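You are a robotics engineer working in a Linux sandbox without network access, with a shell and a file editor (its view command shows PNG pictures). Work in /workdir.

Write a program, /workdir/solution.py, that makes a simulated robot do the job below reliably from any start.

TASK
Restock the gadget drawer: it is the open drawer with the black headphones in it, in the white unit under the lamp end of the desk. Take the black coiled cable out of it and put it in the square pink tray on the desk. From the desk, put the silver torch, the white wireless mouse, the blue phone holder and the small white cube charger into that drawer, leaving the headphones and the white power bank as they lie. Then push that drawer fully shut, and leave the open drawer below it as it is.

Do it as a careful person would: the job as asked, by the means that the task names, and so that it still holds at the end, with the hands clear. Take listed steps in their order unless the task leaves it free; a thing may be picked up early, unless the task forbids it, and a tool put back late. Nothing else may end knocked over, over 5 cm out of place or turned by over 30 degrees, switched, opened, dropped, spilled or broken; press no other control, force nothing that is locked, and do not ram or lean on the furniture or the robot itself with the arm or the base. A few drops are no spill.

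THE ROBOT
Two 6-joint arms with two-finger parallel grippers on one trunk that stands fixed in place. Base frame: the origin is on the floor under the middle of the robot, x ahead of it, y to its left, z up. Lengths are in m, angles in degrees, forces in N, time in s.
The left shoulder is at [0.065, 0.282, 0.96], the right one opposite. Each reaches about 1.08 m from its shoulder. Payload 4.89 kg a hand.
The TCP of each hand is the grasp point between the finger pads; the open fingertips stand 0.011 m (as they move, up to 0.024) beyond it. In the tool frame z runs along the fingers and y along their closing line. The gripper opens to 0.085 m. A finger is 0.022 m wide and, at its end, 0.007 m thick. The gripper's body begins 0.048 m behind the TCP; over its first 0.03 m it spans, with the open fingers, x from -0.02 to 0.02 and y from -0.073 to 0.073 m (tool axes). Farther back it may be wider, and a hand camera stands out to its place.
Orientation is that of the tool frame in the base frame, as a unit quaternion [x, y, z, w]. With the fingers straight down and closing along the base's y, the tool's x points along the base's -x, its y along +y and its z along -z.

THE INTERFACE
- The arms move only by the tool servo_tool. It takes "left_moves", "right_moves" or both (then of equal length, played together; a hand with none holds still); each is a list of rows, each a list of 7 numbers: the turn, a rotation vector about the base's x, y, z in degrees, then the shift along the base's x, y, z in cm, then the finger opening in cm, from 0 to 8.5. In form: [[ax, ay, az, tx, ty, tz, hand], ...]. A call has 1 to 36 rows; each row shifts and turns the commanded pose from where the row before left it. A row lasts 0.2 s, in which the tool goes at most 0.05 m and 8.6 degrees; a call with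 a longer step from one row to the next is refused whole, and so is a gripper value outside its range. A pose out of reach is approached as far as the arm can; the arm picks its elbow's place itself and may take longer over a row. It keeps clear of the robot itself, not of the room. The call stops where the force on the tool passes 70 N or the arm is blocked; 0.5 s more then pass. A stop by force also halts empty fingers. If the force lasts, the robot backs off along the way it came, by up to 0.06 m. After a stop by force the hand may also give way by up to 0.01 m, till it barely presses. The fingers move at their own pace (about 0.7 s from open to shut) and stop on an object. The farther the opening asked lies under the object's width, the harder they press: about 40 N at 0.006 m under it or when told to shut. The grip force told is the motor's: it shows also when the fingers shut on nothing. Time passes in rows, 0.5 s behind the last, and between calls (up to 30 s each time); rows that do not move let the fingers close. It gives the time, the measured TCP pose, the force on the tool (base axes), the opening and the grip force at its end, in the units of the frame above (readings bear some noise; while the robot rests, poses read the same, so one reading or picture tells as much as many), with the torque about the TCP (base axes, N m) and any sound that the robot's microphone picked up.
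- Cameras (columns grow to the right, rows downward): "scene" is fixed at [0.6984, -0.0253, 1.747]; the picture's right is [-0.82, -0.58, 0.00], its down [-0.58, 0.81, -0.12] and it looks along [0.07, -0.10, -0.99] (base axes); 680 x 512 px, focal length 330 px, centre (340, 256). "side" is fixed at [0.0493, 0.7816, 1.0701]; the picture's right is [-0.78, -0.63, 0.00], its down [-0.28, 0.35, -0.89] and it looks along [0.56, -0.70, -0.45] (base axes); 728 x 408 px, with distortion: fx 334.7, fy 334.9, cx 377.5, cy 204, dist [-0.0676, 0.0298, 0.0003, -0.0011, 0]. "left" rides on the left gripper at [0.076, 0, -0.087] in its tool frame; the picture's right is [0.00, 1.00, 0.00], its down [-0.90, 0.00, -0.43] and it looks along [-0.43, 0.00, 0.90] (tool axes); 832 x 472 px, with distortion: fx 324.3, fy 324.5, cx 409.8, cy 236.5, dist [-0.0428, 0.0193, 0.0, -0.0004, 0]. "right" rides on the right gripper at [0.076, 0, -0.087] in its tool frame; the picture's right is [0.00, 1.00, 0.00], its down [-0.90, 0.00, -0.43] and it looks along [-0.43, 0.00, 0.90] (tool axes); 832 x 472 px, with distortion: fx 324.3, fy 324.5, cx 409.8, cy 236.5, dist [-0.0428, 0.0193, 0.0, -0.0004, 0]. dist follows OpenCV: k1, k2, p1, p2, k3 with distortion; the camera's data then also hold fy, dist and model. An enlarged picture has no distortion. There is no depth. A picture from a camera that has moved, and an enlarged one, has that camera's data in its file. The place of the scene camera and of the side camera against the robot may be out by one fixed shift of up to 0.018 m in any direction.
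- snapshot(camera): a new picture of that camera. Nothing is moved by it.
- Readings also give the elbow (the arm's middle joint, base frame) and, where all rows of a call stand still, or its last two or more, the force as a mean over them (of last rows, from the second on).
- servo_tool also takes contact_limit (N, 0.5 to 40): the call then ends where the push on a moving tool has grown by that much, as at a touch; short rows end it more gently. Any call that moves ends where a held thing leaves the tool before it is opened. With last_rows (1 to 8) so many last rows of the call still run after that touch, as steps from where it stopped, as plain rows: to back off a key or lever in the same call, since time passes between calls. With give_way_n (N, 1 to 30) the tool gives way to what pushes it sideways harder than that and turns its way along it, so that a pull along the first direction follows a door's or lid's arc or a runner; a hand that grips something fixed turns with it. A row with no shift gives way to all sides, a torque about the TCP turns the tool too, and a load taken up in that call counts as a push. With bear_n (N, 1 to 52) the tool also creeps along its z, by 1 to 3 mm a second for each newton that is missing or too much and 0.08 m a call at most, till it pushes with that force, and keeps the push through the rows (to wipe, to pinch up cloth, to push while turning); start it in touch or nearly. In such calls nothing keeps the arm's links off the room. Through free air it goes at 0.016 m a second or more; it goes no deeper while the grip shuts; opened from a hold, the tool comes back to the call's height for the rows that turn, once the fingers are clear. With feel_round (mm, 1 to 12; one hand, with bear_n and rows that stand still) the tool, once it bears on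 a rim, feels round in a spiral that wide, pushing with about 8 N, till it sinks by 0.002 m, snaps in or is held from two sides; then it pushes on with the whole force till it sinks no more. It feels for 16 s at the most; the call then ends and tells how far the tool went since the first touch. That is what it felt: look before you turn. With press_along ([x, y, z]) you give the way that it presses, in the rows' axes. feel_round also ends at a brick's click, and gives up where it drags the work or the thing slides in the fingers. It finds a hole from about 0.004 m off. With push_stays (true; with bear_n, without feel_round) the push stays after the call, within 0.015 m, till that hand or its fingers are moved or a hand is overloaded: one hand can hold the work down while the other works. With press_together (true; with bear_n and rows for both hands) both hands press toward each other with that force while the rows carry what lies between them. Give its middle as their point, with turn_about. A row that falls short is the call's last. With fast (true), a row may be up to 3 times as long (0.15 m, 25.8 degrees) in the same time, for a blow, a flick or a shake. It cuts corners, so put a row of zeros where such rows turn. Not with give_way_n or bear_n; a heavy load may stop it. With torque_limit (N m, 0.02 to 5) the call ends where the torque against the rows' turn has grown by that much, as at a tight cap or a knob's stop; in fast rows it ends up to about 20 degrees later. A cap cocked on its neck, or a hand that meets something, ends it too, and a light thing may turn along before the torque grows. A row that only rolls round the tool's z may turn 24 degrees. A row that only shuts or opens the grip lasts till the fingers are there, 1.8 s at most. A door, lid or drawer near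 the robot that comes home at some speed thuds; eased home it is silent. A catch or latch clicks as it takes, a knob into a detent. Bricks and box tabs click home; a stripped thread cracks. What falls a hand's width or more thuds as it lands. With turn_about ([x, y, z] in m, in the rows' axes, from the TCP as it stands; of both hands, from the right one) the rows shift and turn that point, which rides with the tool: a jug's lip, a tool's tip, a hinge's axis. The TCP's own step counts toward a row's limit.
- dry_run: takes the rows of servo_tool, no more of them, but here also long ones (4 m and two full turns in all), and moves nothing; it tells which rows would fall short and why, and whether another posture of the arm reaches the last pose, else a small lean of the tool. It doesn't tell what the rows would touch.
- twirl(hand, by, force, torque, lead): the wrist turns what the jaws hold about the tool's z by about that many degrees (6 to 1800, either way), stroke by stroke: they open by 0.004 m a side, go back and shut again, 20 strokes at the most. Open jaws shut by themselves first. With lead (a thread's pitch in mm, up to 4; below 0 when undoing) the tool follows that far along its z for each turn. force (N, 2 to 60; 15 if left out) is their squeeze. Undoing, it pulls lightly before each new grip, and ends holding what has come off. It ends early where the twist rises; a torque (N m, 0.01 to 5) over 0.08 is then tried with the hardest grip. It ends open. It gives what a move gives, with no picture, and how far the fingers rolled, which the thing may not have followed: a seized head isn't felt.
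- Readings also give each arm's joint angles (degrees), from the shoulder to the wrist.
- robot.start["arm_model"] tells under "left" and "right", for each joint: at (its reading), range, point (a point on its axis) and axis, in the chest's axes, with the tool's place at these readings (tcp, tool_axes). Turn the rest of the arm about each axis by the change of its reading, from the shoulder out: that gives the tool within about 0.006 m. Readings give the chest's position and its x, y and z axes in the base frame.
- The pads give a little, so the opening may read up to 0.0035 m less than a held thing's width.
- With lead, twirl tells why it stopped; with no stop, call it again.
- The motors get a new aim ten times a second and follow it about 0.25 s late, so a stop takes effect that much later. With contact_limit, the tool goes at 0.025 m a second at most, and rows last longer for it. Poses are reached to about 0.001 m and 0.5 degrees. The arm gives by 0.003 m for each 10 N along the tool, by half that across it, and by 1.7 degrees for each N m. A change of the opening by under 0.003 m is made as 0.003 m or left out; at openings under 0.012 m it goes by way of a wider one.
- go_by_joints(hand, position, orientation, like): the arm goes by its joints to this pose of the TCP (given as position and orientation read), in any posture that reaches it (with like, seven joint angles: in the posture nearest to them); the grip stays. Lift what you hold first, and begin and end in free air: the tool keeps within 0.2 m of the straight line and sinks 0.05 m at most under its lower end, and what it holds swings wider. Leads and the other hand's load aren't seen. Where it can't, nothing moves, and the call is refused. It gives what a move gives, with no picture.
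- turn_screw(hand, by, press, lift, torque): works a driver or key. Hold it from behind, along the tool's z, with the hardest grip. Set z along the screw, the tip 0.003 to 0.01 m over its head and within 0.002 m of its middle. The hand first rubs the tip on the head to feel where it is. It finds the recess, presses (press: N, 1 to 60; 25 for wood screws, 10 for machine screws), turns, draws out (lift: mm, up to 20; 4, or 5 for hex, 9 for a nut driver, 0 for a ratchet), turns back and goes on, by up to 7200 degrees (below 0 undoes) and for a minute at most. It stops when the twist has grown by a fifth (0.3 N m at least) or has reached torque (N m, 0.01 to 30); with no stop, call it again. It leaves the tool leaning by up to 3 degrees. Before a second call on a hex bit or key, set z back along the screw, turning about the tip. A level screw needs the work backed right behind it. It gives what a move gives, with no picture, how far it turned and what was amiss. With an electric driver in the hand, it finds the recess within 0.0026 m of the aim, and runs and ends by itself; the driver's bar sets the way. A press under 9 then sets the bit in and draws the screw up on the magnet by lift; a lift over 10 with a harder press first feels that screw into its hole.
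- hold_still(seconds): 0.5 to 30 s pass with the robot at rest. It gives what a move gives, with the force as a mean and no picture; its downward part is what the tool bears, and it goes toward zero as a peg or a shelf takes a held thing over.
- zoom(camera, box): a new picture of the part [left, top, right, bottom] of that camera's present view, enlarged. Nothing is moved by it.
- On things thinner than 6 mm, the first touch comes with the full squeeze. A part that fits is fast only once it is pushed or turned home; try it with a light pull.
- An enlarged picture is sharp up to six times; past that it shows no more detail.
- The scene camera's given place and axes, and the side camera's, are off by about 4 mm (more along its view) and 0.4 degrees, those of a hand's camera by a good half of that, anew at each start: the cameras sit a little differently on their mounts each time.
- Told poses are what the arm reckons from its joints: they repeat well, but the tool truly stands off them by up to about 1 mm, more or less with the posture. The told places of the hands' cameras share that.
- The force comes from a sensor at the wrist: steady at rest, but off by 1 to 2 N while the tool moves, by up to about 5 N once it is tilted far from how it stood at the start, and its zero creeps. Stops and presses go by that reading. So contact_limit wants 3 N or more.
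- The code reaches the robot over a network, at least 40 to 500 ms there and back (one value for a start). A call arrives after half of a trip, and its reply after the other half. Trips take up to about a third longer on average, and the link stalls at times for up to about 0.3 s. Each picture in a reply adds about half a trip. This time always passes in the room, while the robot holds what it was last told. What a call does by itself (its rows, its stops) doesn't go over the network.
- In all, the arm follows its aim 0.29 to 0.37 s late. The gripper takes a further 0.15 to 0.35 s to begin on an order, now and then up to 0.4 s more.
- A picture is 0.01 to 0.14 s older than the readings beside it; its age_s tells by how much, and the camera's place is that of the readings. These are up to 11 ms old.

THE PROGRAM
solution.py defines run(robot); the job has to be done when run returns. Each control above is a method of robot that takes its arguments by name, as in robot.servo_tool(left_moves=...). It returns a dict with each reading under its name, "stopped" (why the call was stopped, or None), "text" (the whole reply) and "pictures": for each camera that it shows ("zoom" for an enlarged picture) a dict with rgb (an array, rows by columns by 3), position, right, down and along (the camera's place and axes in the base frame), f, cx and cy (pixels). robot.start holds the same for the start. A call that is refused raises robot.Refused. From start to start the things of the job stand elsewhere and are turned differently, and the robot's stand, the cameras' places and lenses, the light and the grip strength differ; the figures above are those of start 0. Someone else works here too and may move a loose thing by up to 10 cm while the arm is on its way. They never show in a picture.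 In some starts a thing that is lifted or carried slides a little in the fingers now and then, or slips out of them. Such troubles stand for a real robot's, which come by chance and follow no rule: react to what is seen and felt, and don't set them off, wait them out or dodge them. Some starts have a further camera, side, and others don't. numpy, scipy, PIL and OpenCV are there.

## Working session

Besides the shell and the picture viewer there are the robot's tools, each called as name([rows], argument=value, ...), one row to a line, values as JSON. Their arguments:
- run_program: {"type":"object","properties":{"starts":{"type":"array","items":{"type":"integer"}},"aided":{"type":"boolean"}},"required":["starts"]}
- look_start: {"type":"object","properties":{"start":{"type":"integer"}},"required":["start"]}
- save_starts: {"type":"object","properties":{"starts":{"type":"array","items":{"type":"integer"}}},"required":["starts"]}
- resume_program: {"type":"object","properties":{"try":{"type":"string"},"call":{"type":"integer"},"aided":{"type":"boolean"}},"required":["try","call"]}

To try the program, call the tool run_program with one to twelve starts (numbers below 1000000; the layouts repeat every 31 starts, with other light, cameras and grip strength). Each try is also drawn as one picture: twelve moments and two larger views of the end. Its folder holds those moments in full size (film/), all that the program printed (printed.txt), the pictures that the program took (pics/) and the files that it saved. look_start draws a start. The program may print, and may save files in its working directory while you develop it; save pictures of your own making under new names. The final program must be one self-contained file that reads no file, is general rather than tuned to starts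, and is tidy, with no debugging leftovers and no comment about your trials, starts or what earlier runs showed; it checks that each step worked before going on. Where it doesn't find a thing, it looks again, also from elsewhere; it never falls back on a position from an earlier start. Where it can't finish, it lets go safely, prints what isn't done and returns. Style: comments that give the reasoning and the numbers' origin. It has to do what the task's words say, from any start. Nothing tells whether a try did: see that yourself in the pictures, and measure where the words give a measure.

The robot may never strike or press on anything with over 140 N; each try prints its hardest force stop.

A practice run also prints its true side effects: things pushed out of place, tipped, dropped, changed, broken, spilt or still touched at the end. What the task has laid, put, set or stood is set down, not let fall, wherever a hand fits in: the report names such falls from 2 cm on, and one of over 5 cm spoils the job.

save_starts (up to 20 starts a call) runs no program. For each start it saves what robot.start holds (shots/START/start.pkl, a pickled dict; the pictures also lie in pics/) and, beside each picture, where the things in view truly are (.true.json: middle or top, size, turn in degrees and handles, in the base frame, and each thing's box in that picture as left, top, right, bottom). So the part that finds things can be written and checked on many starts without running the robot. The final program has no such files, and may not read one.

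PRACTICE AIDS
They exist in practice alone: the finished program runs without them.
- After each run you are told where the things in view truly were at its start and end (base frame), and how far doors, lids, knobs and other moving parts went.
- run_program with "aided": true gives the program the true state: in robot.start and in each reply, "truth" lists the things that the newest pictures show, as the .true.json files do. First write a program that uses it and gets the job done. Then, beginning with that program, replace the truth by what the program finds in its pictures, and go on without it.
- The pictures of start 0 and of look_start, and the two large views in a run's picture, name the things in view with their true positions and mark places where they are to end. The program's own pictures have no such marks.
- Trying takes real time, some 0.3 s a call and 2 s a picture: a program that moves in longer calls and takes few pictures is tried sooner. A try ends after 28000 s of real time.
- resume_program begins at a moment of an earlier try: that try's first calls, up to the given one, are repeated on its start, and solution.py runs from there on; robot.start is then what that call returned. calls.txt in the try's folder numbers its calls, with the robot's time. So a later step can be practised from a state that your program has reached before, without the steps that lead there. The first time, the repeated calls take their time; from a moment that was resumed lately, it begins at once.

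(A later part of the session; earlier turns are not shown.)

```bash
cd /workdir; cat dev/p3_plan.py
```

```text
# ----------------------------------------------------------------------------------------------
# Planning: how to take a thing, where to lay it, and the way between. Costs share one scale, on
# which 1 is a slight drawback: a lean of 25 degrees, 8 mm of clearance, 4 cm off a slot.
# ----------------------------------------------------------------------------------------------
HOVER = 0.12                  # from here the hand's camera sees all of the thing under it
TIP_GAP = 0.0025              # left under the fingertips: just over the error of heights and poses
LEAST_ROOM = 0.002            # one cell of the height map
CLUTTER_HEIGHT = 0.022        # taken for pens, notes and whatever else lies on the desk
RELEASE = 0.012               # the fingers open by this much to let go: 6 mm clear on each side
SPARES = (0.024, 0.017, 0.011)            # opening over a thing's width, by the room beside it
PITCHES = np.arange(-35, 36, 7)           # leaning farther, the hand's camera nears the surface
DRAG = 10.0                   # cost of dragging a thing first: that of a tight and rolled grasp
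ABOVE = 0.055                 # a load comes straight down from here, just over the tallest gadget


class Room:
    """What the pictures have shown so far."""

    def __init__(self):
        self.drawer = None    # the drawer's frame
        self.desk = None      # the same axes, at the desk's edge
        self.poses = {}
        self.set_down = set()     # things that a hand set down where they lie
        self.clutter = np.zeros(HeightMap.SHAPE, bool)            # all other things on the desk

    def surface(self, z):
        """The frame of the desk or of the drawer, and the ranges in it where things can lie."""
        if z < DESK_Z:
            return self.drawer, (0.025, to_local(self.drawer, self.desk)[0]), (-0.135, 0.135)
        return self.desk, (-0.01, 0.35), (-0.95, 0.19)       # as far as the arms reach

    def floor_at(self, pose):
        """The height of what lies under a pose: drawer floor, desk or tray floor."""
        if pose[2] < DESK_Z:
            return DRAWER_Z
        in_tray = TRAY in self.poses and (abs(to_local(self.poses[TRAY], pose)) < TRAY_HALF).all()
        return DESK_Z + TRAY_FLOOR * in_tray

    def heights(self, without=None, clutter=True):
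        world = HeightMap()
        if clutter:
            world.add_mask(self.clutter, DESK_Z + CLUTTER_HEIGHT)
        world.add(self.desk, rectangle(0, 1, -2, 2), DESK_Z)
        world.add(self.drawer, rectangle(0, FRONT_THICK, -FRONT_HALF, FRONT_HALF), FRONT_Z)
        for side in (-1, 1):
            world.add(self.drawer, rectangle(0, 1, side * INNER_HALF, side * OUTER_HALF), WALL_Z)
        for name, pose in self.poses.items():
            thing = THINGS[name]
            if name == TRAY and without != TRAY:
                inner = thing.outline - np.sign(thing.outline) * TRAY_WALL
                world.add(pose, np.vstack([thing.outline, thing.outline[:1], inner, inner[:1]]),
                          pose[2] + thing.height)
            elif name != without:
                world.add(pose, thing.outline, pose[2] + thing.height)
        return world

    def is_home(self, name):
        """Whether the thing was last seen lying wholly on the floor of its place."""
        pose = self.poses.get(name)
        if pose is None:
            return False
        outline = to_world(pose, THINGS[name].outline)
        if name == CABLE:
            return (TRAY in self.poses and DESK_Z <= pose[2] < DESK_Z + 2 * TRAY_FLOOR
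                    and (abs(to_local(self.poses[TRAY], outline)) < TRAY_HALF).all())
        x, y = to_local(self.drawer, outline).T
        return pose[2] < DRAWER_Z + 0.005 and x.min() > 0 and abs(y).max() < OUTER_HALF


def tightness(room):
    """Cost of little clearance: none from 12 mm on, well over what the cameras may be out by."""
    return np.where(room < LEAST_ROOM, np.inf, (np.maximum(0, 0.012 - room) / 0.004) ** 2)


@dataclass
class Grasp:
    name: str
    pose: np.ndarray          # of the thing when the hand has this stance
    stance: np.ndarray
    width: float
    opening: float
    cost: float
    drag_to: np.ndarray = None            # set if the fingertips only rest on top, to drag it there

    @property
    def level(self):
        """The stance without its roll: the pads stand the thing square between them."""
        return self.stance * [1, 1, 1, 1, 1, 0]

    def stances_for(self, poses):
        """The stances that bring the held thing to these poses."""
        poses = np.asarray(poses, float)
        stances = np.tile(self.level, poses.shape[:-1] + (1,))
        stances[..., :2] = to_world(poses, to_local(self.pose, self.stance))
        stances[..., 2:4] += poses[..., 2:4] - self.pose[2:4]
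        return stances

    def pose_at(self, stance):
        """Where the held thing is when the hand has another stance."""
        pose = self.pose + (stance - self.stance)[..., :4]
        pose[..., :2] = stance[..., :2] - turned(to_local(self.pose, self.stance), pose[..., 3])
        return pose

    @property
    def load(self):
        """The thing's outline in the tool frame, as high as the fingertips."""
        outline = to_world(self.pose, along_outline(THINGS[self.name].outline, 0.008))
        points = at_height(outline, self.pose[2] + TIP_GAP)
        return (points - self.stance[:3]) @ tool_axes(self.level)


def grasps(arm, name, pose, world, each=3):
    """The best few ways to take the thing by each hold and from each side, cheapest first.

    The fingertips go as low as they can, which gives the pads the most of the thing to hold.
    """
    thing, found = THINGS[name], []
    rolls = np.arange(-thing.most_roll, thing.most_roll + 1, 7)
    for hold, flip in itertools.product(thing.holds, (0, 180)):
        angles = grid([pose[3] + hold.turn + flip], PITCHES, rolls)
        point = np.r_[to_world(pose, hold.point[:2]), pose[2] + hold.point[2]]
        aims = np.c_[np.tile(point, (len(angles), 1)), angles]
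        up = tool_axes(aims)[:, 2]
        options = []
        for spare in SPARES:
            opening = min(hold.width + spare, WIDE_OPEN)
            tips = np.vstack([hand_balls(opening), hand_balls(hold.width)])[:, :3]
            lowest = hold.point[2] + (up @ tips.T).min(1)
            stances = backed(aims, (lowest - TIP_GAP) / up[:, 2])
            way_in = [backed(stances, by) for by in (0, 0.015, 0.03, HOVER)]
            cost, room = arm.room(world, np.stack(way_in + [raised(stances, 0.04)]), opening)
            room[0] = np.minimum(room[0], 2 * arm.room(world, stances, hold.width)[1])
            cost = (cost.max(0) + tightness(room.min(0)) + tightness(spare / 2) + hold.cost
                    + (angles[:, 1] / 25) ** 2 + (3 * angles[:, 2] / max(thing.most_roll, 1)) ** 2)
            options.append((cost, stances, np.full(len(cost), opening)))
        cost, stances, opening = map(np.concatenate, zip(*options))
        pitches = set()
        for k in np.argsort(cost)[:np.isfinite(cost).sum()]:
            # Other pitches matter later, in reaching the place where the thing is laid.
            if all(abs(stances[k, 4] - pitch) > 10 for pitch in pitches) and len(pitches) < each:
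                pitches.add(stances[k, 4])
                found.append(Grasp(name, pose, stances[k], hold.width, opening[k], cost[k]))
    return sorted(found, key=lambda grasp: grasp.cost)


def takings(arm, name, poses, world):
    """A quick cost of taking the thing at each of many poses, by its best hold and without roll."""
    hold = THINGS[name].holds[0]
    points = at_height(to_world(poses, hold.point[:2]),
                       poses[:, 2] + tip_reach(hold.width) + TIP_GAP)
    cost = np.full(len(poses), np.inf)
    for flip, pitch in itertools.product((0, 180), PITCHES[1::2]):
        leaning = np.tile([pitch, 0], (len(poses), 1))
        stances = np.c_[points, poses[:, 3] + hold.turn + flip, leaning]
        posture, room = arm.room(world, stances, min(hold.width + SPARES[0], WIDE_OPEN))
        cost = np.minimum(cost, posture + tightness(room) + (pitch / 25) ** 2)
    return cost


def drags(arm, name, pose, room, world):
    """Ways to draw a boxed-in thing straight out to where the fingers fit round it."""
    thing, perch = THINGS[name], THINGS[name].perch
    shifts = np.vstack([circle(0, 0, length, 24) for length in (0, 0.02, 0.035, 0.05, 0.07, 0.1)])
    ways = pose + np.linspace(0, 1, 21)[:, None, None] * np.c_[shifts, 0 * shifts]
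    # It may lie against what boxes it in, so its outline is taken 3 mm smaller.
    outline = along_outline(thing.outline - 0.003 * np.sign(thing.outline), 0.004)
    swept = at_height(to_world(ways[..., None, :], outline), pose[2] + TRAY_FLOOR / 2)
    inward = to_local(room.surface(pose[2])[0], ways[-1])[:, 0]
    taking = takings(arm, name, ways[-1], world)
    # Nothing else is pushed along, the desk's edge comes no nearer, and there is a clear gain.
    useful = ((world.clearance(swept) > 0).all((0, 2)) & (inward >= min(inward[0], 0.06))
              & (taking < min(taking[0], DRAG) - 2))
    ways, cost = ways[::4, useful], (DRAG + taking + np.linalg.norm(shifts, axis=1) / 0.03)[useful]
    point = np.r_[to_world(pose, perch.point[:2]), pose[2] + perch.point[2]]
    found = []
    for flip, pitch in itertools.product((0, 180), PITCHES[1::2]):
        stance = backed(np.r_[point, pose[3] + flip, pitch, 0], tip_reach(perch.width))
        drag = Grasp(name, pose, stance, perch.width, perch.width, 0.0)
        posture, space = arm.room(world, drag.stances_for(ways), perch.width, headroom=0.0)
        way_in = arm.room(world, backed(stance, HOVER)[None], WIDE_OPEN)
        total = (cost + posture.max(0) + tightness(space.min(0)) + (pitch / 15) ** 2
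                 + way_in[0] + tightness(way_in[1]))
        if np.isfinite(total).any():
            drag.cost, drag.drag_to = total.min(), ways[-1, total.argmin()]
            found.append(drag)
    return found


def lookouts(arms, pose, world):
    """For each arm that reaches, the stance for a close picture of a place; the easier first."""
    angles = grid(np.arange(0, 360, 30), PITCHES, [0])
    stances = backed(np.c_[np.tile(pose[:3] + [0, 0, 0.025], (len(angles), 1)), angles], HOVER)
    awkward = (angles[:, 1] / 25) ** 2 + abs(wrap(angles[:, 0])) / 180
    costs = np.array([cost + tightness(room - 0.015) + awkward
                      for cost, room in (arm.room(world, stances, WIDE_OPEN) for arm in arms)])
    return [(arms[k], stances[costs[k].argmin()])
            for k in np.argsort(costs.min(1)) if np.isfinite(costs[k]).any()]


def free_poses(name, frame, local, world, cost, most=1200):
    """Of poses given in a frame, those where the thing has room, with their costs."""
    poses = np.c_[to_world(frame, local[:, :2]), np.full(len(local), frame[2]),
                  local[:, 2] + frame[3]]
    outline = along_outline(THINGS[name].outline, 0.008)
    points, z = np.vstack([outline, outline[::3] / 2]), frame[2] + TRAY_FLOOR / 2

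    def least_room(some):
        return world.clearance(at_height(to_world(some[:, None], points), z)).min(1)

    room = in_parts(least_room, poses)
    cost = cost + tightness(room) - 20 * np.minimum(room, 0.025)
    best = np.argsort(cost)[:min(most, np.isfinite(cost).sum())]
    return poses[best], cost[best]


def home_poses(name, room, world):
    """Where the thing can lie in the tray or the drawer."""
    if name == CABLE:
        steps = np.arange(-0.02, 0.0201, 0.002)
        local = grid(steps, steps, np.arange(0, 360, 6.0))
        tray = room.poses[TRAY] + [0, 0, TRAY_FLOOR, 0]
        return free_poses(name, tray, local, world, 0.0)
    # Lying along the drawer's travel, the torch cannot roll when the drawer is pushed.
    local = grid(np.arange(0.04, 0.32, 0.006), np.arange(-0.12, 0.121, 0.006), [0, 90, 180, 270])
    cost = (np.linalg.norm(local[:, :2] - THINGS[name].slot, axis=1) / 0.04
            + (local[:, 2] % 180 > 0) * {TORCH: 5.0, MOUSE: 1.0}.get(name, 0.0))
    return free_poses(name, room.drawer, local, world, cost)


def relay_poses(name, room, world, giver, taker):
    """Free places on the desk where one arm can lay the thing and the other can take it."""
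    local = grid(np.arange(0.03, 0.26, 0.01), np.arange(-0.55, 0.1, 0.01), np.arange(0, 360, 20.0))
    outline = turned(THINGS[name].outline, local[:, 2:])
    local = local[local[:, 0] + outline[..., 0].min(1) > 0.012]          # all of it on the desk
    places = to_world(room.desk, local[:, :2])
    reach = np.max([np.linalg.norm(places - arm.shoulder[:2], axis=1) for arm in (giver, taker)], 0)
    # Best well within the reach of both, and not so near the edge that a slip would go over it.
    cost = np.maximum(0, reach - 0.85) / 0.04 + np.maximum(0, 0.08 - local[:, 0]) / 0.03
    poses, cost = free_poses(name, room.desk, local, world, cost, 600)
    cost = cost + takings(taker, name, poses, world)
    best = np.argsort(cost)[:np.isfinite(cost).sum()]
    return poses[best], cost[best]


def placings(arm, grasp, targets, world):
    """Cost of laying the held thing at each of the target poses."""
    poses, cost = targets
    stances = grasp.stances_for(poses)
    posture, room = arm.room(world, np.stack([stances, raised(stances, 0.07)]),
                             grasp.width + RELEASE)
    return cost + posture.max(0) + tightness(room.min(0))


def routes(arm, room, start, goal, levels):
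    """Ways from one stance to another, the lowest first: up, across and down.

    The hand leaves and enters the drawer in a shaft far enough out for the wrist to pass the
    desk's edge, and crosses the edge over the drawer, so a load is never over the floor.
    """
    start, goal = arm.unwound(start), arm.unwound(goal)
    over_walls = FRONT_Z + 0.09           # room for a load under the fingertips

    def at(stance, z, xy=None):
        return np.r_[stance[:2] if xy is None else xy, z, stance[3:]]

    low = [stance[2] < DESK_Z for stance in (start, goal)]
    if all(low):
        yield [start, goal]
        for z in (DRAWER_Z + 0.09, DRAWER_Z + 0.13, DRAWER_Z + 0.17, over_walls):
            yield [start, at(start, max(start[2], z)), at(goal, max(goal[2], z)), goal]
    for level, out in itertools.product(levels, (None, 0.21, 0.16, 0.12)[:1 + 3 * any(low)]):
        legs = []
        for stance, is_low in zip((start, goal), low):
            if is_low:
                shaft = stance[:2] if out is None else to_world(room.desk, [-out, 0.03])
                z = max(stance[2], over_walls)
                legs.append([stance, at(stance, z), at(stance, z, shaft), at(stance, level, shaft)])
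            else:
                rise = max(0.0, level - stance[2])
                legs.append([stance, backed(stance, rise / -tool_axes(stance)[2, 2])])
        a, b = legs[0][-1], legs[1][-1]
        middle = (a + b) / 2
        x, y = to_local(room.desk, middle)
        passes = [(max(x, 0.1), y), (x, y), (min(x, 0.06), y), (x + 0.06, y)]
        if any(low):
            y = to_local(room.desk, b if low[0] else a)[1]
            passes = [(x, np.clip(y, -side, side))
                      for x, side in [(0.06, 0.06), (0.1, 0.06), (0.03, 0.08), (0.0, 0.09)]]
        # Upright, a hand can turn where a leaning one lacks the reach.
        for leaning, place in itertools.product((1, 0), passes):
            via = np.r_[to_world(room.desk, place), middle[2:4], middle[4:] * leaning]
            yield legs[0] + [via] + legs[1][::-1]


def sampled(path, spacing):
    """Stances along a path. A degree counts as the 2.5 mm that it moves the gripper's body."""
    stances = [path[0]]
    for a, b in zip(path, path[1:]):
        count = 1 + int((np.linalg.norm(b[:3] - a[:3]) + np.abs(b - a)[3:].sum() / 400) / spacing)
        stances += list(np.linspace(a, b, count + 1)[1:])
    return np.array(stances[1:])


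def is_clear(arm, world, path, opening, load=None):
    """Whether all of a path is in reach, with 15 mm round the hand once it is on its way."""
    stances = sampled(path, 0.015)
    cost, room = arm.room(world, stances, opening, load, headroom=0.015)
    # Straight over its ends the way is as free as the ends are, and those are checked apart.
    at_ends = np.any([(np.linalg.norm(stances[:, :2] - end[:2], axis=1) < 0.02)
                      & (abs(stances[:, 3:] - end[3:]).sum(1) < 6) & (stances[:, 2] < end[2] + 0.15)
                      for end in (path[0], path[-1])], 0)
    # A hand may stand just outside the model's cautious limits, and still has to get away.
    setting_out = np.linalg.norm(stances[:, :3] - path[0][:3], axis=1) < 0.02
    return (setting_out | np.isfinite(cost) & (at_ends | (room > 0.015))).all()


def hazard(room, world, path, load):
    """Cost of a way for a load that may slip: its height, and its length over things or floor."""
    stances = sampled(path, 0.015)
    stances = stances[stances[:, 2] > DESK_Z]
    if not len(stances):
        return 0.0
    points = stances[:, None, :3] + load @ np.swapaxes(tool_axes(stances), -1, -2)
    over_things = (world.clearance(at_height(points[..., :2], DESK_Z + 0.005)) < 0.008).any(1)
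    x, y = to_local(room.desk, stances).T
    over_floor = (x < 0.03) & (abs(y) > 0.11)
    return 0.1 * over_things.sum() + 0.4 * over_floor.sum() + 30 * (stances[:, 2].max() - DESK_Z)


def route(arm, room, world, start, goal, held=None, accept=lambda path: True):
    """The first clear way. A load is carried low, and where it can be over the bare desk.

    At the levels tried, a load passes over the pens, the tray and the gadgets in turn, and an
    empty hand over the gadgets, the mug and the bottle.
    """
    opening, load = (held.width, held.load) if held else (arm.opening, None)
    paths = routes(arm, room, start, goal, (0.79, 0.815, 0.85, 0.92, 1.02)[0 if held else 2:])
    if held:
        paths = sorted(paths, key=lambda path: hazard(room, world, path, load))
    return next((path for path in paths
                 if is_clear(arm, world, path, opening, load) and accept(path)), None)


def transfers(arm, name, pose, targets, world):
    """(cost, grasp, target) for moving a thing with one arm, cheapest first."""
    found = []
    for grasp in grasps(arm, name, pose, world):
        # A hand that has come to look keeps its stance unless another is clearly better.
        turn = abs(arm.unwound(grasp.stance) - arm.stance)[3:].sum()
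        cost = grasp.cost + min(turn / 30, 1.5)
        if not len(targets[0]) or found and cost + targets[1][0] > min(found)[0] + 3:
            continue
        costs = cost + placings(arm, grasp, targets, world)
        if np.isfinite(costs.min()):
            found.append((costs.min(), len(found), grasp, targets[0][costs.argmin()]))
    return [(cost, grasp, target) for cost, _, grasp, target in sorted(found)]


def lifted(arm, grasp, world):
    """The stance just after the pick: up, and a little away from whatever the thing lay against."""
    shifts = np.vstack([[0, 0], circle(0, 0, 0.006, 8)])
    stances = raised(grasp.stance, 0.006) + np.c_[shifts, np.zeros((len(shifts), 4))]
    cost, room = arm.room(world, stances, grasp.width, grasp.load)
    return stances[np.argmin(cost - 1000 * np.minimum(room, 0.006))]
```

```bash
cd /workdir; cat dev/p4_job.py; cat dev/aid.py
```

```text
# ----------------------------------------------------------------------------------------------
# The job
# ----------------------------------------------------------------------------------------------
TOUCH = 4.0                   # N: over the 1 to 2 N that the wrist sensor is off by in motion
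BEAR = 6.0                    # N on top of a thing to drag it: several times the weight of any
ATTEMPTS = 10                 # for each thing; a relay, a slip or a moved thing each use up one
LOOK_Z = 1.02                 # the fingertips then pass over the bottle, the tallest thing
CARRYING = 0.028              # a row's step with a load: 0.14 m/s, so that nothing swings
FEELING = 0.004               # and where a touch is expected: 0.02 m/s, so that it stops in time
PUSH_Z = 0.385                # the fingertips then meet the drawer's front under its grip notch
SHUT = 0.008                  # a smaller gap is within what the desk's edge may be misjudged by
SQUEEZE = 0.013               # asked under a thing's width: twice what gives the full grip force


class Job:
    def __init__(self, robot):
        self.link = Link(robot)
        self.left, self.right = self.arms = Arm("left", self.link), Arm("right", self.link)
        self.room = Room()
        self.eyes = Eyes(self.link, self.room)
        self.failed_grasps = []
        self.carried = set()
        self.drawer_shut = False

    # Moving ---------------------------------------------------------------------------------
    def travel(self, arm, goal, held=None):
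        path = route(arm, self.room, self.room.heights(), arm.stance, goal, held, arm.can_follow)
        if path is None:
            raise Stuck(f"the {arm.name} hand has no clear way")
        self.move(arm, path[1:], held, CARRYING if held else STRIDE)

    def move(self, arm, path, held=None, step=STRIDE):
        done = arm.follow(path, step)
        self.check_grip(arm, held)
        if not done:
            raise Stuck(f"the {arm.name} hand was stopped on its way")

    def check_grip(self, arm, held):
        if held and not arm.grips():
            raise Stuck(f"the {THINGS[held.name].title} slipped out of the fingers")

    def park(self, arm):
        """Up beside its own shoulder, out of the other arm's way and of everything else."""
        goal = np.array([0.45, 1.3 * arm.shoulder[1], 1.0, 0, 0, 0])
        if np.linalg.norm(arm.stance[:3] - goal[:3]) > 0.01:
            self.travel(arm, goal)

    def make_room_for(self, arm):
        self.park(self.right if arm is self.left else self.left)

    # Looking --------------------------------------------------------------------------------
    def views_from(self, arm, stances):
        """Pictures from those of the stances that the hand can get to."""
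        self.make_room_for(arm)
        arm.opening = WIDE_OPEN
        views = []
        for stance in stances:
            try:
                self.travel(arm, arm.within_reach(stance))
            except Stuck:
                continue
            views.append(self.eyes.look(arm))
        return views

    def find_furniture(self):
        """From high over where the robot faces, so no knowledge of the room is needed."""
        views = []
        for x, y, pitch in [(0.6, 0.25, -22), (0.68, 0.25, 0), (0.62, 0.1, -10), (0.62, 0.4, -10)]:
            self.move(self.left, [np.array([x, y, LOOK_Z, 0, pitch, 0])])
            views.append(self.eyes.look(self.left))
            if len(views) > 1 and self.eyes.find_furniture(views):
                return
        raise Stuck("the desk and its open drawer were not found")

    def over_desk(self, x, y, pitch):
        return np.r_[to_world(self.room.desk, [x, y]), LOOK_Z, self.room.desk[3], pitch, 0]

    def at_drawer(self, x, z, pitch, y=0.0):
        return np.r_[to_world(self.room.drawer, [x, y]), z, self.room.drawer[3], pitch, 0]

    def survey_desk(self, names, turn=0):
        """Six overlapping pictures, at a slant: from straight above, the desk glares.

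        Each further turn of a search looks from other places.
        """
        ahead, pitch = [(0.05, 15), (0.12, 5), (-0.02, 25)][turn]
        views = []
        for arm, places in ((self.left, (0.05, -0.17, -0.38)), (self.right, (-0.3, -0.55, -0.77))):
            views += self.views_from(arm, [self.over_desk(ahead, y, pitch) for y in places])
        if views:
            self.follow_leads(self.eyes.survey_desk(views, names))
            self.eyes.mark_clutter(views)

    def survey_drawer(self, names, turn=0):
        """One picture that holds all of the drawer, and a nearer one of its front half."""
        side = (0, 0.06, -0.06)[turn]
        views = self.views_from(self.left, [self.at_drawer(0.24, 0.72, -22, side),
                                            self.at_drawer(0.22, 0.55, -15, side)])
        if views:
            self.follow_leads(self.eyes.survey_drawer(views, names))

    def follow_leads(self, leads):
        """What lies far off or behind the tray is hard to make out, so a close look decides."""
        for name, lead in leads:
            for arm, stance in lookouts(self.arms, lead, self.room.heights()):
                if name in self.room.poses or any(self.eyes.inspect(name, view, lead)
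                                                  for view in self.views_from(arm, [stance])):
                    break

    def search(self, name, near=None):
        """Looks for a thing thrice over. One that was carried may have fallen on either side."""
        surveys = [self.survey_desk, self.survey_drawer]
        if name not in self.carried:
            surveys = [surveys[name == CABLE]]
        elif near is not None and to_local(self.room.desk, near)[0] < 0:
            surveys.reverse()
        for turn in range(3):
            for survey in surveys:
                if name not in self.room.poses:
                    survey({name}, turn)
            if name in self.room.poses:
                return
            self.eyes.misses.append(name)
        raise Lost(f"the {THINGS[name].title} was not found")

    # Taking and laying ----------------------------------------------------------------------
    def targets(self, arm, name, world):
        """Only the left arm reaches into the drawer; the right one lays things where it can."""
        if arm is self.left:
            return home_poses(name, self.room, world)
        return relay_poses(name, self.room, world, self.right, self.left)

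    def carry_plans(self, name, world):
        """Arms and grasps with which the thing can be taken, carried and laid, the best first."""
        pose, options = self.room.poses[name], []
        # A relay is one more chance to drop the thing, and a second relay seldom gains anything.
        for arm, extra in ((self.left, 0.0), (self.right, 5.0 + 15 * (name in self.room.set_down))):
            if not options or options[0][0] > extra:
                options += [(cost + extra + self.distrust(grasp), arm, grasp, target)
                            for cost, grasp, target
                            in transfers(arm, name, pose, self.targets(arm, name, world), world)]
                options.sort(key=lambda option: option[0])
        for _, arm, grasp, target in options:
            if route(arm, self.room, world, raised(grasp.stance, 0.05),
                     raised(grasp.stances_for(target), ABOVE), grasp):
                yield arm, grasp

    def plan(self, name):
        """The arm and the grasp with which the thing is best carried off or, boxed in, dragged."""
        def cost(plan):
            return plan[1].cost + self.distrust(plan[1])

        # Most clutter is flatter than it is taken to be, and the fingers come down by touch.
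        for clutter in (True, False):
            world = self.room.heights(name, clutter)
            plans = list(itertools.islice(self.carry_plans(name, world), 1))
            if THINGS[name].perch and (not plans or cost(plans[0]) > DRAG):
                plans += [(arm, drag) for arm in self.arms
                          for drag in drags(arm, name, self.room.poses[name], self.room, world)]
            if plans:
                return min(plans, key=cost)
        raise Stuck(f"neither arm can take the {THINGS[name].title} where it lies")

    def distrust(self, grasp):
        """A grasp is noted as failed before it is tried, and struck off when it has worked."""
        return 4.0 * sum(np.linalg.norm(stance[:3] - grasp.stance[:3]) < 0.012
                         and abs(wrap(stance - grasp.stance)[3:]).sum() < 20
                         for stance in self.failed_grasps)

    def approach(self, name):
        """Brings a hand just over the thing, planning anew as long as it is seen elsewhere."""
        arm, grasp = self.plan(name)
        for _ in range(5):
            self.failed_grasps.append(grasp.stance)
            self.make_room_for(arm)
            arm.opening = WIDE_OPEN
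            self.travel(arm, backed(grasp.stance, HOVER))
            self.look_again(arm, name)
            self.failed_grasps.pop()
            came, (arm, grasp) = arm, self.plan(name)
            change = abs(arm.unwound(backed(grasp.stance, HOVER)) - came.stance)
            if arm is came and change[:3].max() < 0.04 and change[3:].max() < 20:
                # A last look from just over it shows whether it has been moved meanwhile.
                arm.opening = grasp.opening
                self.move(arm, [backed(grasp.stance, THINGS[name].height + 0.02)], step=0.03)
                if self.eyes.still_there(name, self.eyes.look(arm)):
                    return arm, grasp
                self.move(arm, [backed(grasp.stance, HOVER)])
        raise Stuck(f"the {THINGS[name].title} is not seen twice in one place")

    def look_again(self, arm, name):
        self.eyes.update(name, self.eyes.look(arm))
        if name not in self.room.poses:
            raise Stuck(f"the {THINGS[name].title} is not where it was")

    def drag(self, arm, perch):
        """Draws a thing over its surface under the fingertips, whose rubber holds it the better."""
        self.failed_grasps.append(perch.stance)
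        arm.follow([backed(perch.stance, -0.01)], FEELING, contact_limit=TOUCH)
        if abs(arm.stance[2] - perch.stance[2]) > 0.008:
            raise Stuck(f"the fingers did not come to rest on the {THINGS[perch.name].title}")
        arm.follow([arm.stance], bear_n=BEAR)
        arm.follow([arm.stance + np.r_[perch.drag_to - perch.pose, 0, 0]], FEELING, bear_n=BEAR)
        self.move(arm, [backed(arm.stance, 0.02)], step=0.01)
        self.room.poses[perch.name] = perch.drag_to
        arm.opening = WIDE_OPEN
        self.move(arm, [backed(arm.stance, HOVER - 0.02)])
        self.look_again(arm, perch.name)

    def take(self, arm, grasp):
        name = grasp.name
        self.failed_grasps.append(grasp.stance)
        arm.follow([grasp.stance], FEELING, contact_limit=TOUCH)
        if np.linalg.norm(arm.stance[:3] - grasp.stance[:3]) > 0.005:
            raise Stuck(f"the fingers met something on their way to the {THINGS[name].title}")
        arm.set_opening(grasp.width - SQUEEZE)
        # The pads give by up to 3.5 mm, and a thing gripped a little askew is a little wider.
        if not -0.006 < arm.reading("gripper_width") - grasp.width < 0.005:
            self.eyes.forget(name, mistaken=not arm.grips())
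            raise Stuck(f"the fingers did not close on the {THINGS[name].title} as they should")
        self.failed_grasps.pop()
        self.carried.add(name)
        grasp.stance = arm.stance
        self.eyes.forget(name)
        clear = lifted(arm, grasp, self.room.heights())
        self.move(arm, [clear, raised(clear, 0.024)], grasp, step=0.015)

    def lay(self, arm, held):
        """Sets the held thing down by touch; where it meets something too high, tries beside."""
        blocked, heights, looked = [], [], False
        for _ in range(8):
            world = self.room.heights()
            poses, cost = self.targets(arm, held.name, world)
            for pose in blocked:
                distance = np.linalg.norm(poses[:, :2] - pose[:2], axis=1)
                cost = cost + 6 * (distance < (0.005 if held.name == CABLE else 0.025))
            turn = abs(wrap(held.stances_for(poses)[:, 3] - arm.stance[3]))
            cost = placings(arm, held, (poses, cost + looked * np.minimum(turn / 30, 1.5)), world)
            if not np.isfinite(cost).any():
                break
            target = poses[cost.argmin()]
            stance = held.stances_for(target)
            above = raised(stance, ABOVE)
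            change = abs(arm.unwound(above) - arm.stance)
            if not looked or change[:3].max() > 0.04 or change[3:].max() > 20:
                self.travel(arm, above, held)
                self.eyes.update_held(held, arm.stance, self.eyes.look(arm))
                looked = True
                continue
            self.move(arm, [above, raised(stance, 0.04)], held, step=0.02)
            arm.follow([raised(stance, -0.006)], FEELING, contact_limit=TOUCH)
            self.check_grip(arm, held)
            # An early touch is an obstacle, or the thing has slid down in the fingers. It has slid
            # if no obstacle is that low, or if it touched equally early in another place.
            early = arm.stance[2] - stance[2]
            as_before = any(abs(early - other) < 0.002 for other in heights)
            if early < (0.022 if as_before else 0.013):
                self.release(arm, held, target)
                return
            blocked.append(target)
            heights.append(early)
            looked = False
        raise Stuck(f"no free place was found for the {THINGS[held.name].title}")

    def release(self, arm, held, target):
        """Opens, rises straight out of the thing, and looks whether it lies where it should."""
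        stance = arm.stance
        arm.set_opening(arm.reading("gripper_width") + RELEASE)
        self.room.poses[held.name] = target
        self.room.set_down.add(held.name)
        self.move(arm, [raised(stance, 0.05)], step=0.015)
        self.move(arm, [backed(raised(stance, 0.05), HOVER - 0.04)])
        self.eyes.confirm(held.name, self.eyes.look(arm))

    def let_go(self):
        """Leaves both hands empty and clear; what one still holds is set down under it."""
        for arm in self.arms:
            if arm.grips():
                floor = DESK_Z if to_local(self.room.desk, arm.stance)[0] > 0 else DRAWER_Z
                arm.follow([raised(arm.stance, floor + 0.02 - arm.stance[2])], FEELING,
                           contact_limit=TOUCH)
                arm.set_opening(arm.reading("gripper_width") + RELEASE)
            height = arm.stance[2] - (DESK_Z if arm.stance[2] > DESK_Z else DRAWER_Z)
            if height < 0.1:
                arm.follow([raised(arm.stance, 0.11 - height)], 0.02)

    def is_placed(self, name):
        return self.room.is_home(name) and name in self.room.set_down

    def bring(self, name):
        """Sets a thing down in its place. One that has merely fallen there is taken up again."""
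        near, troubles = None, []
        for _ in range(ATTEMPTS):
            arm = None
            try:
                self.search(name, near)
                if name == CABLE:
                    self.search(TRAY)
                if self.is_placed(name):
                    return
                near = self.room.poses[name]
                arm, grasp = self.approach(name)
                if grasp.drag_to is None:
                    self.take(arm, grasp)
                    self.lay(arm, grasp)
                else:
                    self.drag(arm, grasp)
            except Stuck as trouble:
                print(f"Trouble: {trouble}")
                troubles.append(str(trouble))
                near = near if arm is None else arm.stance
                self.let_go()
                if isinstance(trouble, Lost) or troubles.count(str(trouble)) > 3:
                    return
                self.eyes.forget(name)

    # Shutting the drawer --------------------------------------------------------------------
    def get_before_drawer(self, arm):
        """Brings the shut fingers down between the robot and the drawer's front.

        The wrist has to stay off the robot's own plate, so the hand comes down leaning back.
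        """
        at, world = self.at_drawer, self.room.heights()
        for gap, y, pitch in itertools.product((0.05, 0.04, 0.03), (0, -0.13, -0.19),
                                               (-15, -30, -40)):
            path = [arm.stance, at(0.08, 0.49, pitch, y), at(-gap, 0.47, pitch, y),
                    at(-gap, 0.41, pitch, y), at(-gap - 0.005, PUSH_Z, pitch / 2, y),
                    at(-gap, PUSH_Z, 0)]
            if arm.room(world, sampled(path, 0.004), 0.0)[1].min() > 0.006 and arm.can_follow(path):
                self.move(arm, path[1:], step=0.03)
                return
        raise Stuck("the hand cannot get in front of the drawer")

    def shut_drawer(self):
        arm, at = self.left, self.at_drawer
        shut = to_local(self.room.drawer, self.room.desk)[0] + OVERHANG      # where its face ends
        self.make_room_for(arm)
        arm.opening = 0.0
        self.travel(arm, at(min(0.15, shut - 0.17), 0.53, -15))
        self.get_before_drawer(arm)
        # The side of the fingers pushes until the wrist nears the desk; then the hand leans and
        # their tips do. These stand so far ahead of the TCP:
        side, tips = 0.011, 0.025
        tips_z = PUSH_Z - 0.025
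        self.move(arm, [at(0.0, PUSH_Z, 0)], step=FEELING)
        self.move(arm, [at(shut - 0.15 - side, PUSH_Z, 0)], step=0.01)
        self.move(arm, [at(shut - 0.20, PUSH_Z, 0), at(shut - 0.20, tips_z, 45)], step=0.02)
        self.move(arm, [at(shut - 0.165, tips_z, 45)], step=0.005)
        # Eased home at 6 mm/s, and pressed harder, up to the 40 N that a drawer may take, only if
        # it is felt or seen to stop short of the unit's face.
        for push in (15, 30, 40):
            self.move(arm, [at(shut - tips - 0.03, tips_z, 45)], step=0.01)
            arm.follow([at(shut - tips + 0.02, tips_z, 45)], 0.0012, contact_limit=push)
            felt = shut - tips - to_local(self.room.drawer, arm.stance)[0]
            self.move(arm, [at(shut - 0.16, 0.40, 45), at(shut - 0.19, 0.56, 0)], step=0.03)
            self.drawer_shut = max(felt, self.eyes.drawer_gap(self.eyes.look(arm))) < SHUT
            if self.drawer_shut:
                return
            self.move(arm, [at(shut - 0.16, 0.40, 45)], step=0.03)

    # All of it ------------------------------------------------------------------------------
    def work(self):
        room = self.room
        self.find_furniture()
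        for turn in range(2):
            for survey, names in ((self.survey_desk, {TRAY, MUG, BOTTLE, *GADGETS}),
                                  (self.survey_drawer, {CABLE, HEADPHONES, POWER_BANK})):
                if names - set(room.poses):
                    survey(names - set(room.poses), turn)
        self.bring(CABLE)
        if not self.is_placed(CABLE):
            raise Stuck("the cable has to be in the tray before the drawer is filled")
        for name in GADGETS:
            self.bring(name)
        # A thing that was in the way may be gone by now, and one laid down may have been moved.
        if room.is_home(CABLE):
            y = to_local(room.desk, room.poses[TRAY])[1]
            for view in self.views_from(self.left, [self.over_desk(0.05, y, 15)]):
                self.eyes.confirm(CABLE, view)
        for name in (CABLE, *GADGETS):
            self.bring(name)
        if all(room.is_home(name) for name in (CABLE, *GADGETS)):
            self.shut_drawer()

    def withdraw(self):
        if self.room.desk is not None:
            self.let_go()
            for arm in self.arms:
                self.park(arm)

    def undone(self):
        steps = []
        for name in (CABLE, *GADGETS):
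            title, place = THINGS[name].title, "pink tray" if name == CABLE else "drawer"
            if not self.room.is_home(name):
                steps.append(f"the {title} is not in the {place}")
            elif not self.is_placed(name):
                steps.append(f"the {title} fell into the {place} and was not laid anew")
        return steps + ["the drawer is not shut"] * (not self.drawer_shut)


def run(robot):
    job = Job(robot)
    for step in (job.work, job.withdraw):
        try:
            step()
        except (Stuck, robot.Refused) as trouble:
            print(f"Giving up: {trouble}")
    undone = job.undone()
    print("Not done: " + "; ".join(undone) if undone else "The drawer is restocked and shut.")


# ============================ dev only: logging and truth ============================
import pickle as _pk, sys as _sys
_print = print; _trace_file = open('trace.txt', 'w'); _servo_file = open('servo.txt', 'w')
def print(*a):
    _print(*a, file=_trace_file, flush=True)
    t = ' '.join(map(str, a))
    if not t.startswith(('[', ' ', 'drawer')): _print(t)
np.set_printoptions(suppress=True, linewidth=200, precision=4)
_N = {CABLE:'coiled cable',TORCH:'torch',MOUSE:'white wireless mouse',HOLDER:'blue phone holder',CHARGER:'small white charger',TRAY:'pink tray',MUG:'mug',BOTTLE:'water bottle',HEADPHONES:'headphones',POWER_BANK:'power bank'}
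def _things(reply):
    t = reply.get('truth')
    if t is None: return {}
    t = t['things'] if isinstance(t, dict) else t
    return {x['name']: x for x in t if 'centre' in x}
def _pose(T, name):
    t = T.get(_N[name])
    if t is None: return None
    yaw = t['yaw'] + {TRAY: 90, POWER_BANK: 90, HEADPHONES: 90}.get(name, 0)
    z = t['foot_top_z'][0]
    for s in (DRAWER_Z, DESK_Z, DESK_Z + TRAY_FLOOR):
        if abs(z - s) < 0.0021: z = s
    return np.array([*t['centre'][:2], z, yaw], float)

class _Robot:
    """counts calls, keeps the last snapshot's truth"""
    def __init__(s, robot):
        s._r, s.start, s.Refused, s.n, s.last = robot, robot.start, robot.Refused, 0, None
    def __getattr__(s, k):
        f = getattr(s._r, k)
        def call(**a):
            s.n += 1
            r = f(**a); s.last = r
            if k == 'servo_tool':
                h = 'left' if 'left_moves' in a else 'right'
                _print(s.n, r['clock'], h, r[h+'_position'], 'F', r[h+'_force'], 'w', r[h+'_gripper_width'], r[h+'_gripper_force'], 'ask', round(a[h+'_moves'][-1][6], 1), 'rows', len(a[h+'_moves']), (r['stopped'] or '')[:70], file=_servo_file, flush=True)
            if k == 'servo_tool' and (r['stopped'] and 'as much as was asked' not in r['stopped'] or 'heard' in r['text'] or 'out of reach' in r['text']):
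                h = 'left' if 'left_moves' in a else 'right'
                print(f'   [{s.n}] t={r["clock"]} {h} at', r[h+'_position'], 'F', r[h+'_force'], 'w', r[h+'_gripper_width'], '|', str(r['stopped'])[:95], [l for l in r['text'].split('\n') if 'heard' in l or 'out of reach' in l])
            if k == 'dry_run' and 'fall short' in r['text']: print(f'   [{s.n}] dry:', r['text'][:200].replace('\n', ' '))
            return r
        return call

_LOG = []
_look0 = Eyes.look
def _look(self, arm):
    view = _look0(self, arm); held = _sys._getframe(1).f_locals.get('held') if _sys._getframe(1).f_code.co_name == 'lay' else None
    rb = self.link.robot
    view.T = _things(rb.last)
    f = _sys._getframe(1); chain = []
    while f and len(chain) < 3:
        chain.append(f.f_code.co_name); f = f.f_back
    names = [v for v in (_sys._getframe(1).f_locals.get('name'), getattr(_sys._getframe(1).f_locals.get('held'), 'name', None)) if v]
    _LOG.append(dict(n=rb.n, arm=arm.name, chain=chain, name=names[0] if names else None, truth=view.T, stance=arm.stance, width=arm.reading('gripper_width'),
        held=None if held is None else dict(name=held.name, pose=held.pose.copy(), stance=held.stance.copy(), width=held.width),
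        state={k: v for k, v in self.link.state.items() if k not in ('pictures', 'truth', 'text', 'arm_model')},
        poses={k: v.copy() for k, v in self.room.poses.items()}, drawer=self.room.drawer, desk=self.room.desk))
    return view
Eyes.look = _look

def _trace(cls, name, show=lambda r: ''):
    f = getattr(cls, name)
    def g(self, *a, **k):
        r = f(self, *a, **k)
        print(f'[{self.link.robot.n}] t={self.link.state["clock"]} {name}', *[x for x in a if isinstance(x, str)], show(r))
        return r
    setattr(cls, name, g)
_g = lambda r: f'{r[0].name} stance {r[1].stance[:3].round(3)} {r[1].stance[3:].round()} open {r[1].opening:.3f} w {r[1].width} cost {r[1].cost:.1f} gripw {r[0].reading("gripper_width")}' + ('' if r[1].drag_to is None else f' DRAG {(r[1].drag_to - r[1].pose)[:2].round(3)}')
_trace(Job, 'approach', _g); _trace(Job, 'shut_drawer'); _trace(Job, 'drag')
_take0 = Job.take
def _take(self, arm, grasp):
    _take0(self, arm, grasp)
    print(f'[{self.link.robot.n}] t={self.link.state["clock"]} take {grasp.name}', _g((arm, grasp)))
Job.take = _take


_note0 = Eyes.note
def _note(self, name, pose, rating, margin=0.0):
    if _AID and margin and _sys._getframe(1).f_code.co_name == 'survey': margin = 9
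    ok = _note0(self, name, pose, rating, margin)
    T = {}
    for l in _LOG[-6:]: T.update(l['truth'])
    p = _pose(T, name)
    print('      note', _sys._getframe(1).f_code.co_name, name, None if pose is None else pose.round(3), f'{rating:.2f}', 'ok' if ok else 'REJECTED',
          *([] if p is None or pose is None else ['err', np.r_[(pose - p)[:3] * 1000, wrap(pose[3] - p[3], LOOKS[name].period)].round(1)]))
    return ok
Eyes.note = _note
_trace(Eyes, 'still_there', str); _trace(Eyes, 'drawer_gap', str); _trace(Eyes, 'find_furniture', str)
_rel0 = Job.release
def _rel(self, arm, held, target):
    print('      release', held.name, target.round(3), 'early', round(arm.stance[2] - held.stances_for(target)[2], 4))
    return _rel0(self, arm, held, target)
Job.release = _rel

_run0 = run
def run(robot):
    try:
        _run0(_Robot(robot))
    finally:
        _pk.dump(_LOG, open('log.pkl', 'wb'))
```

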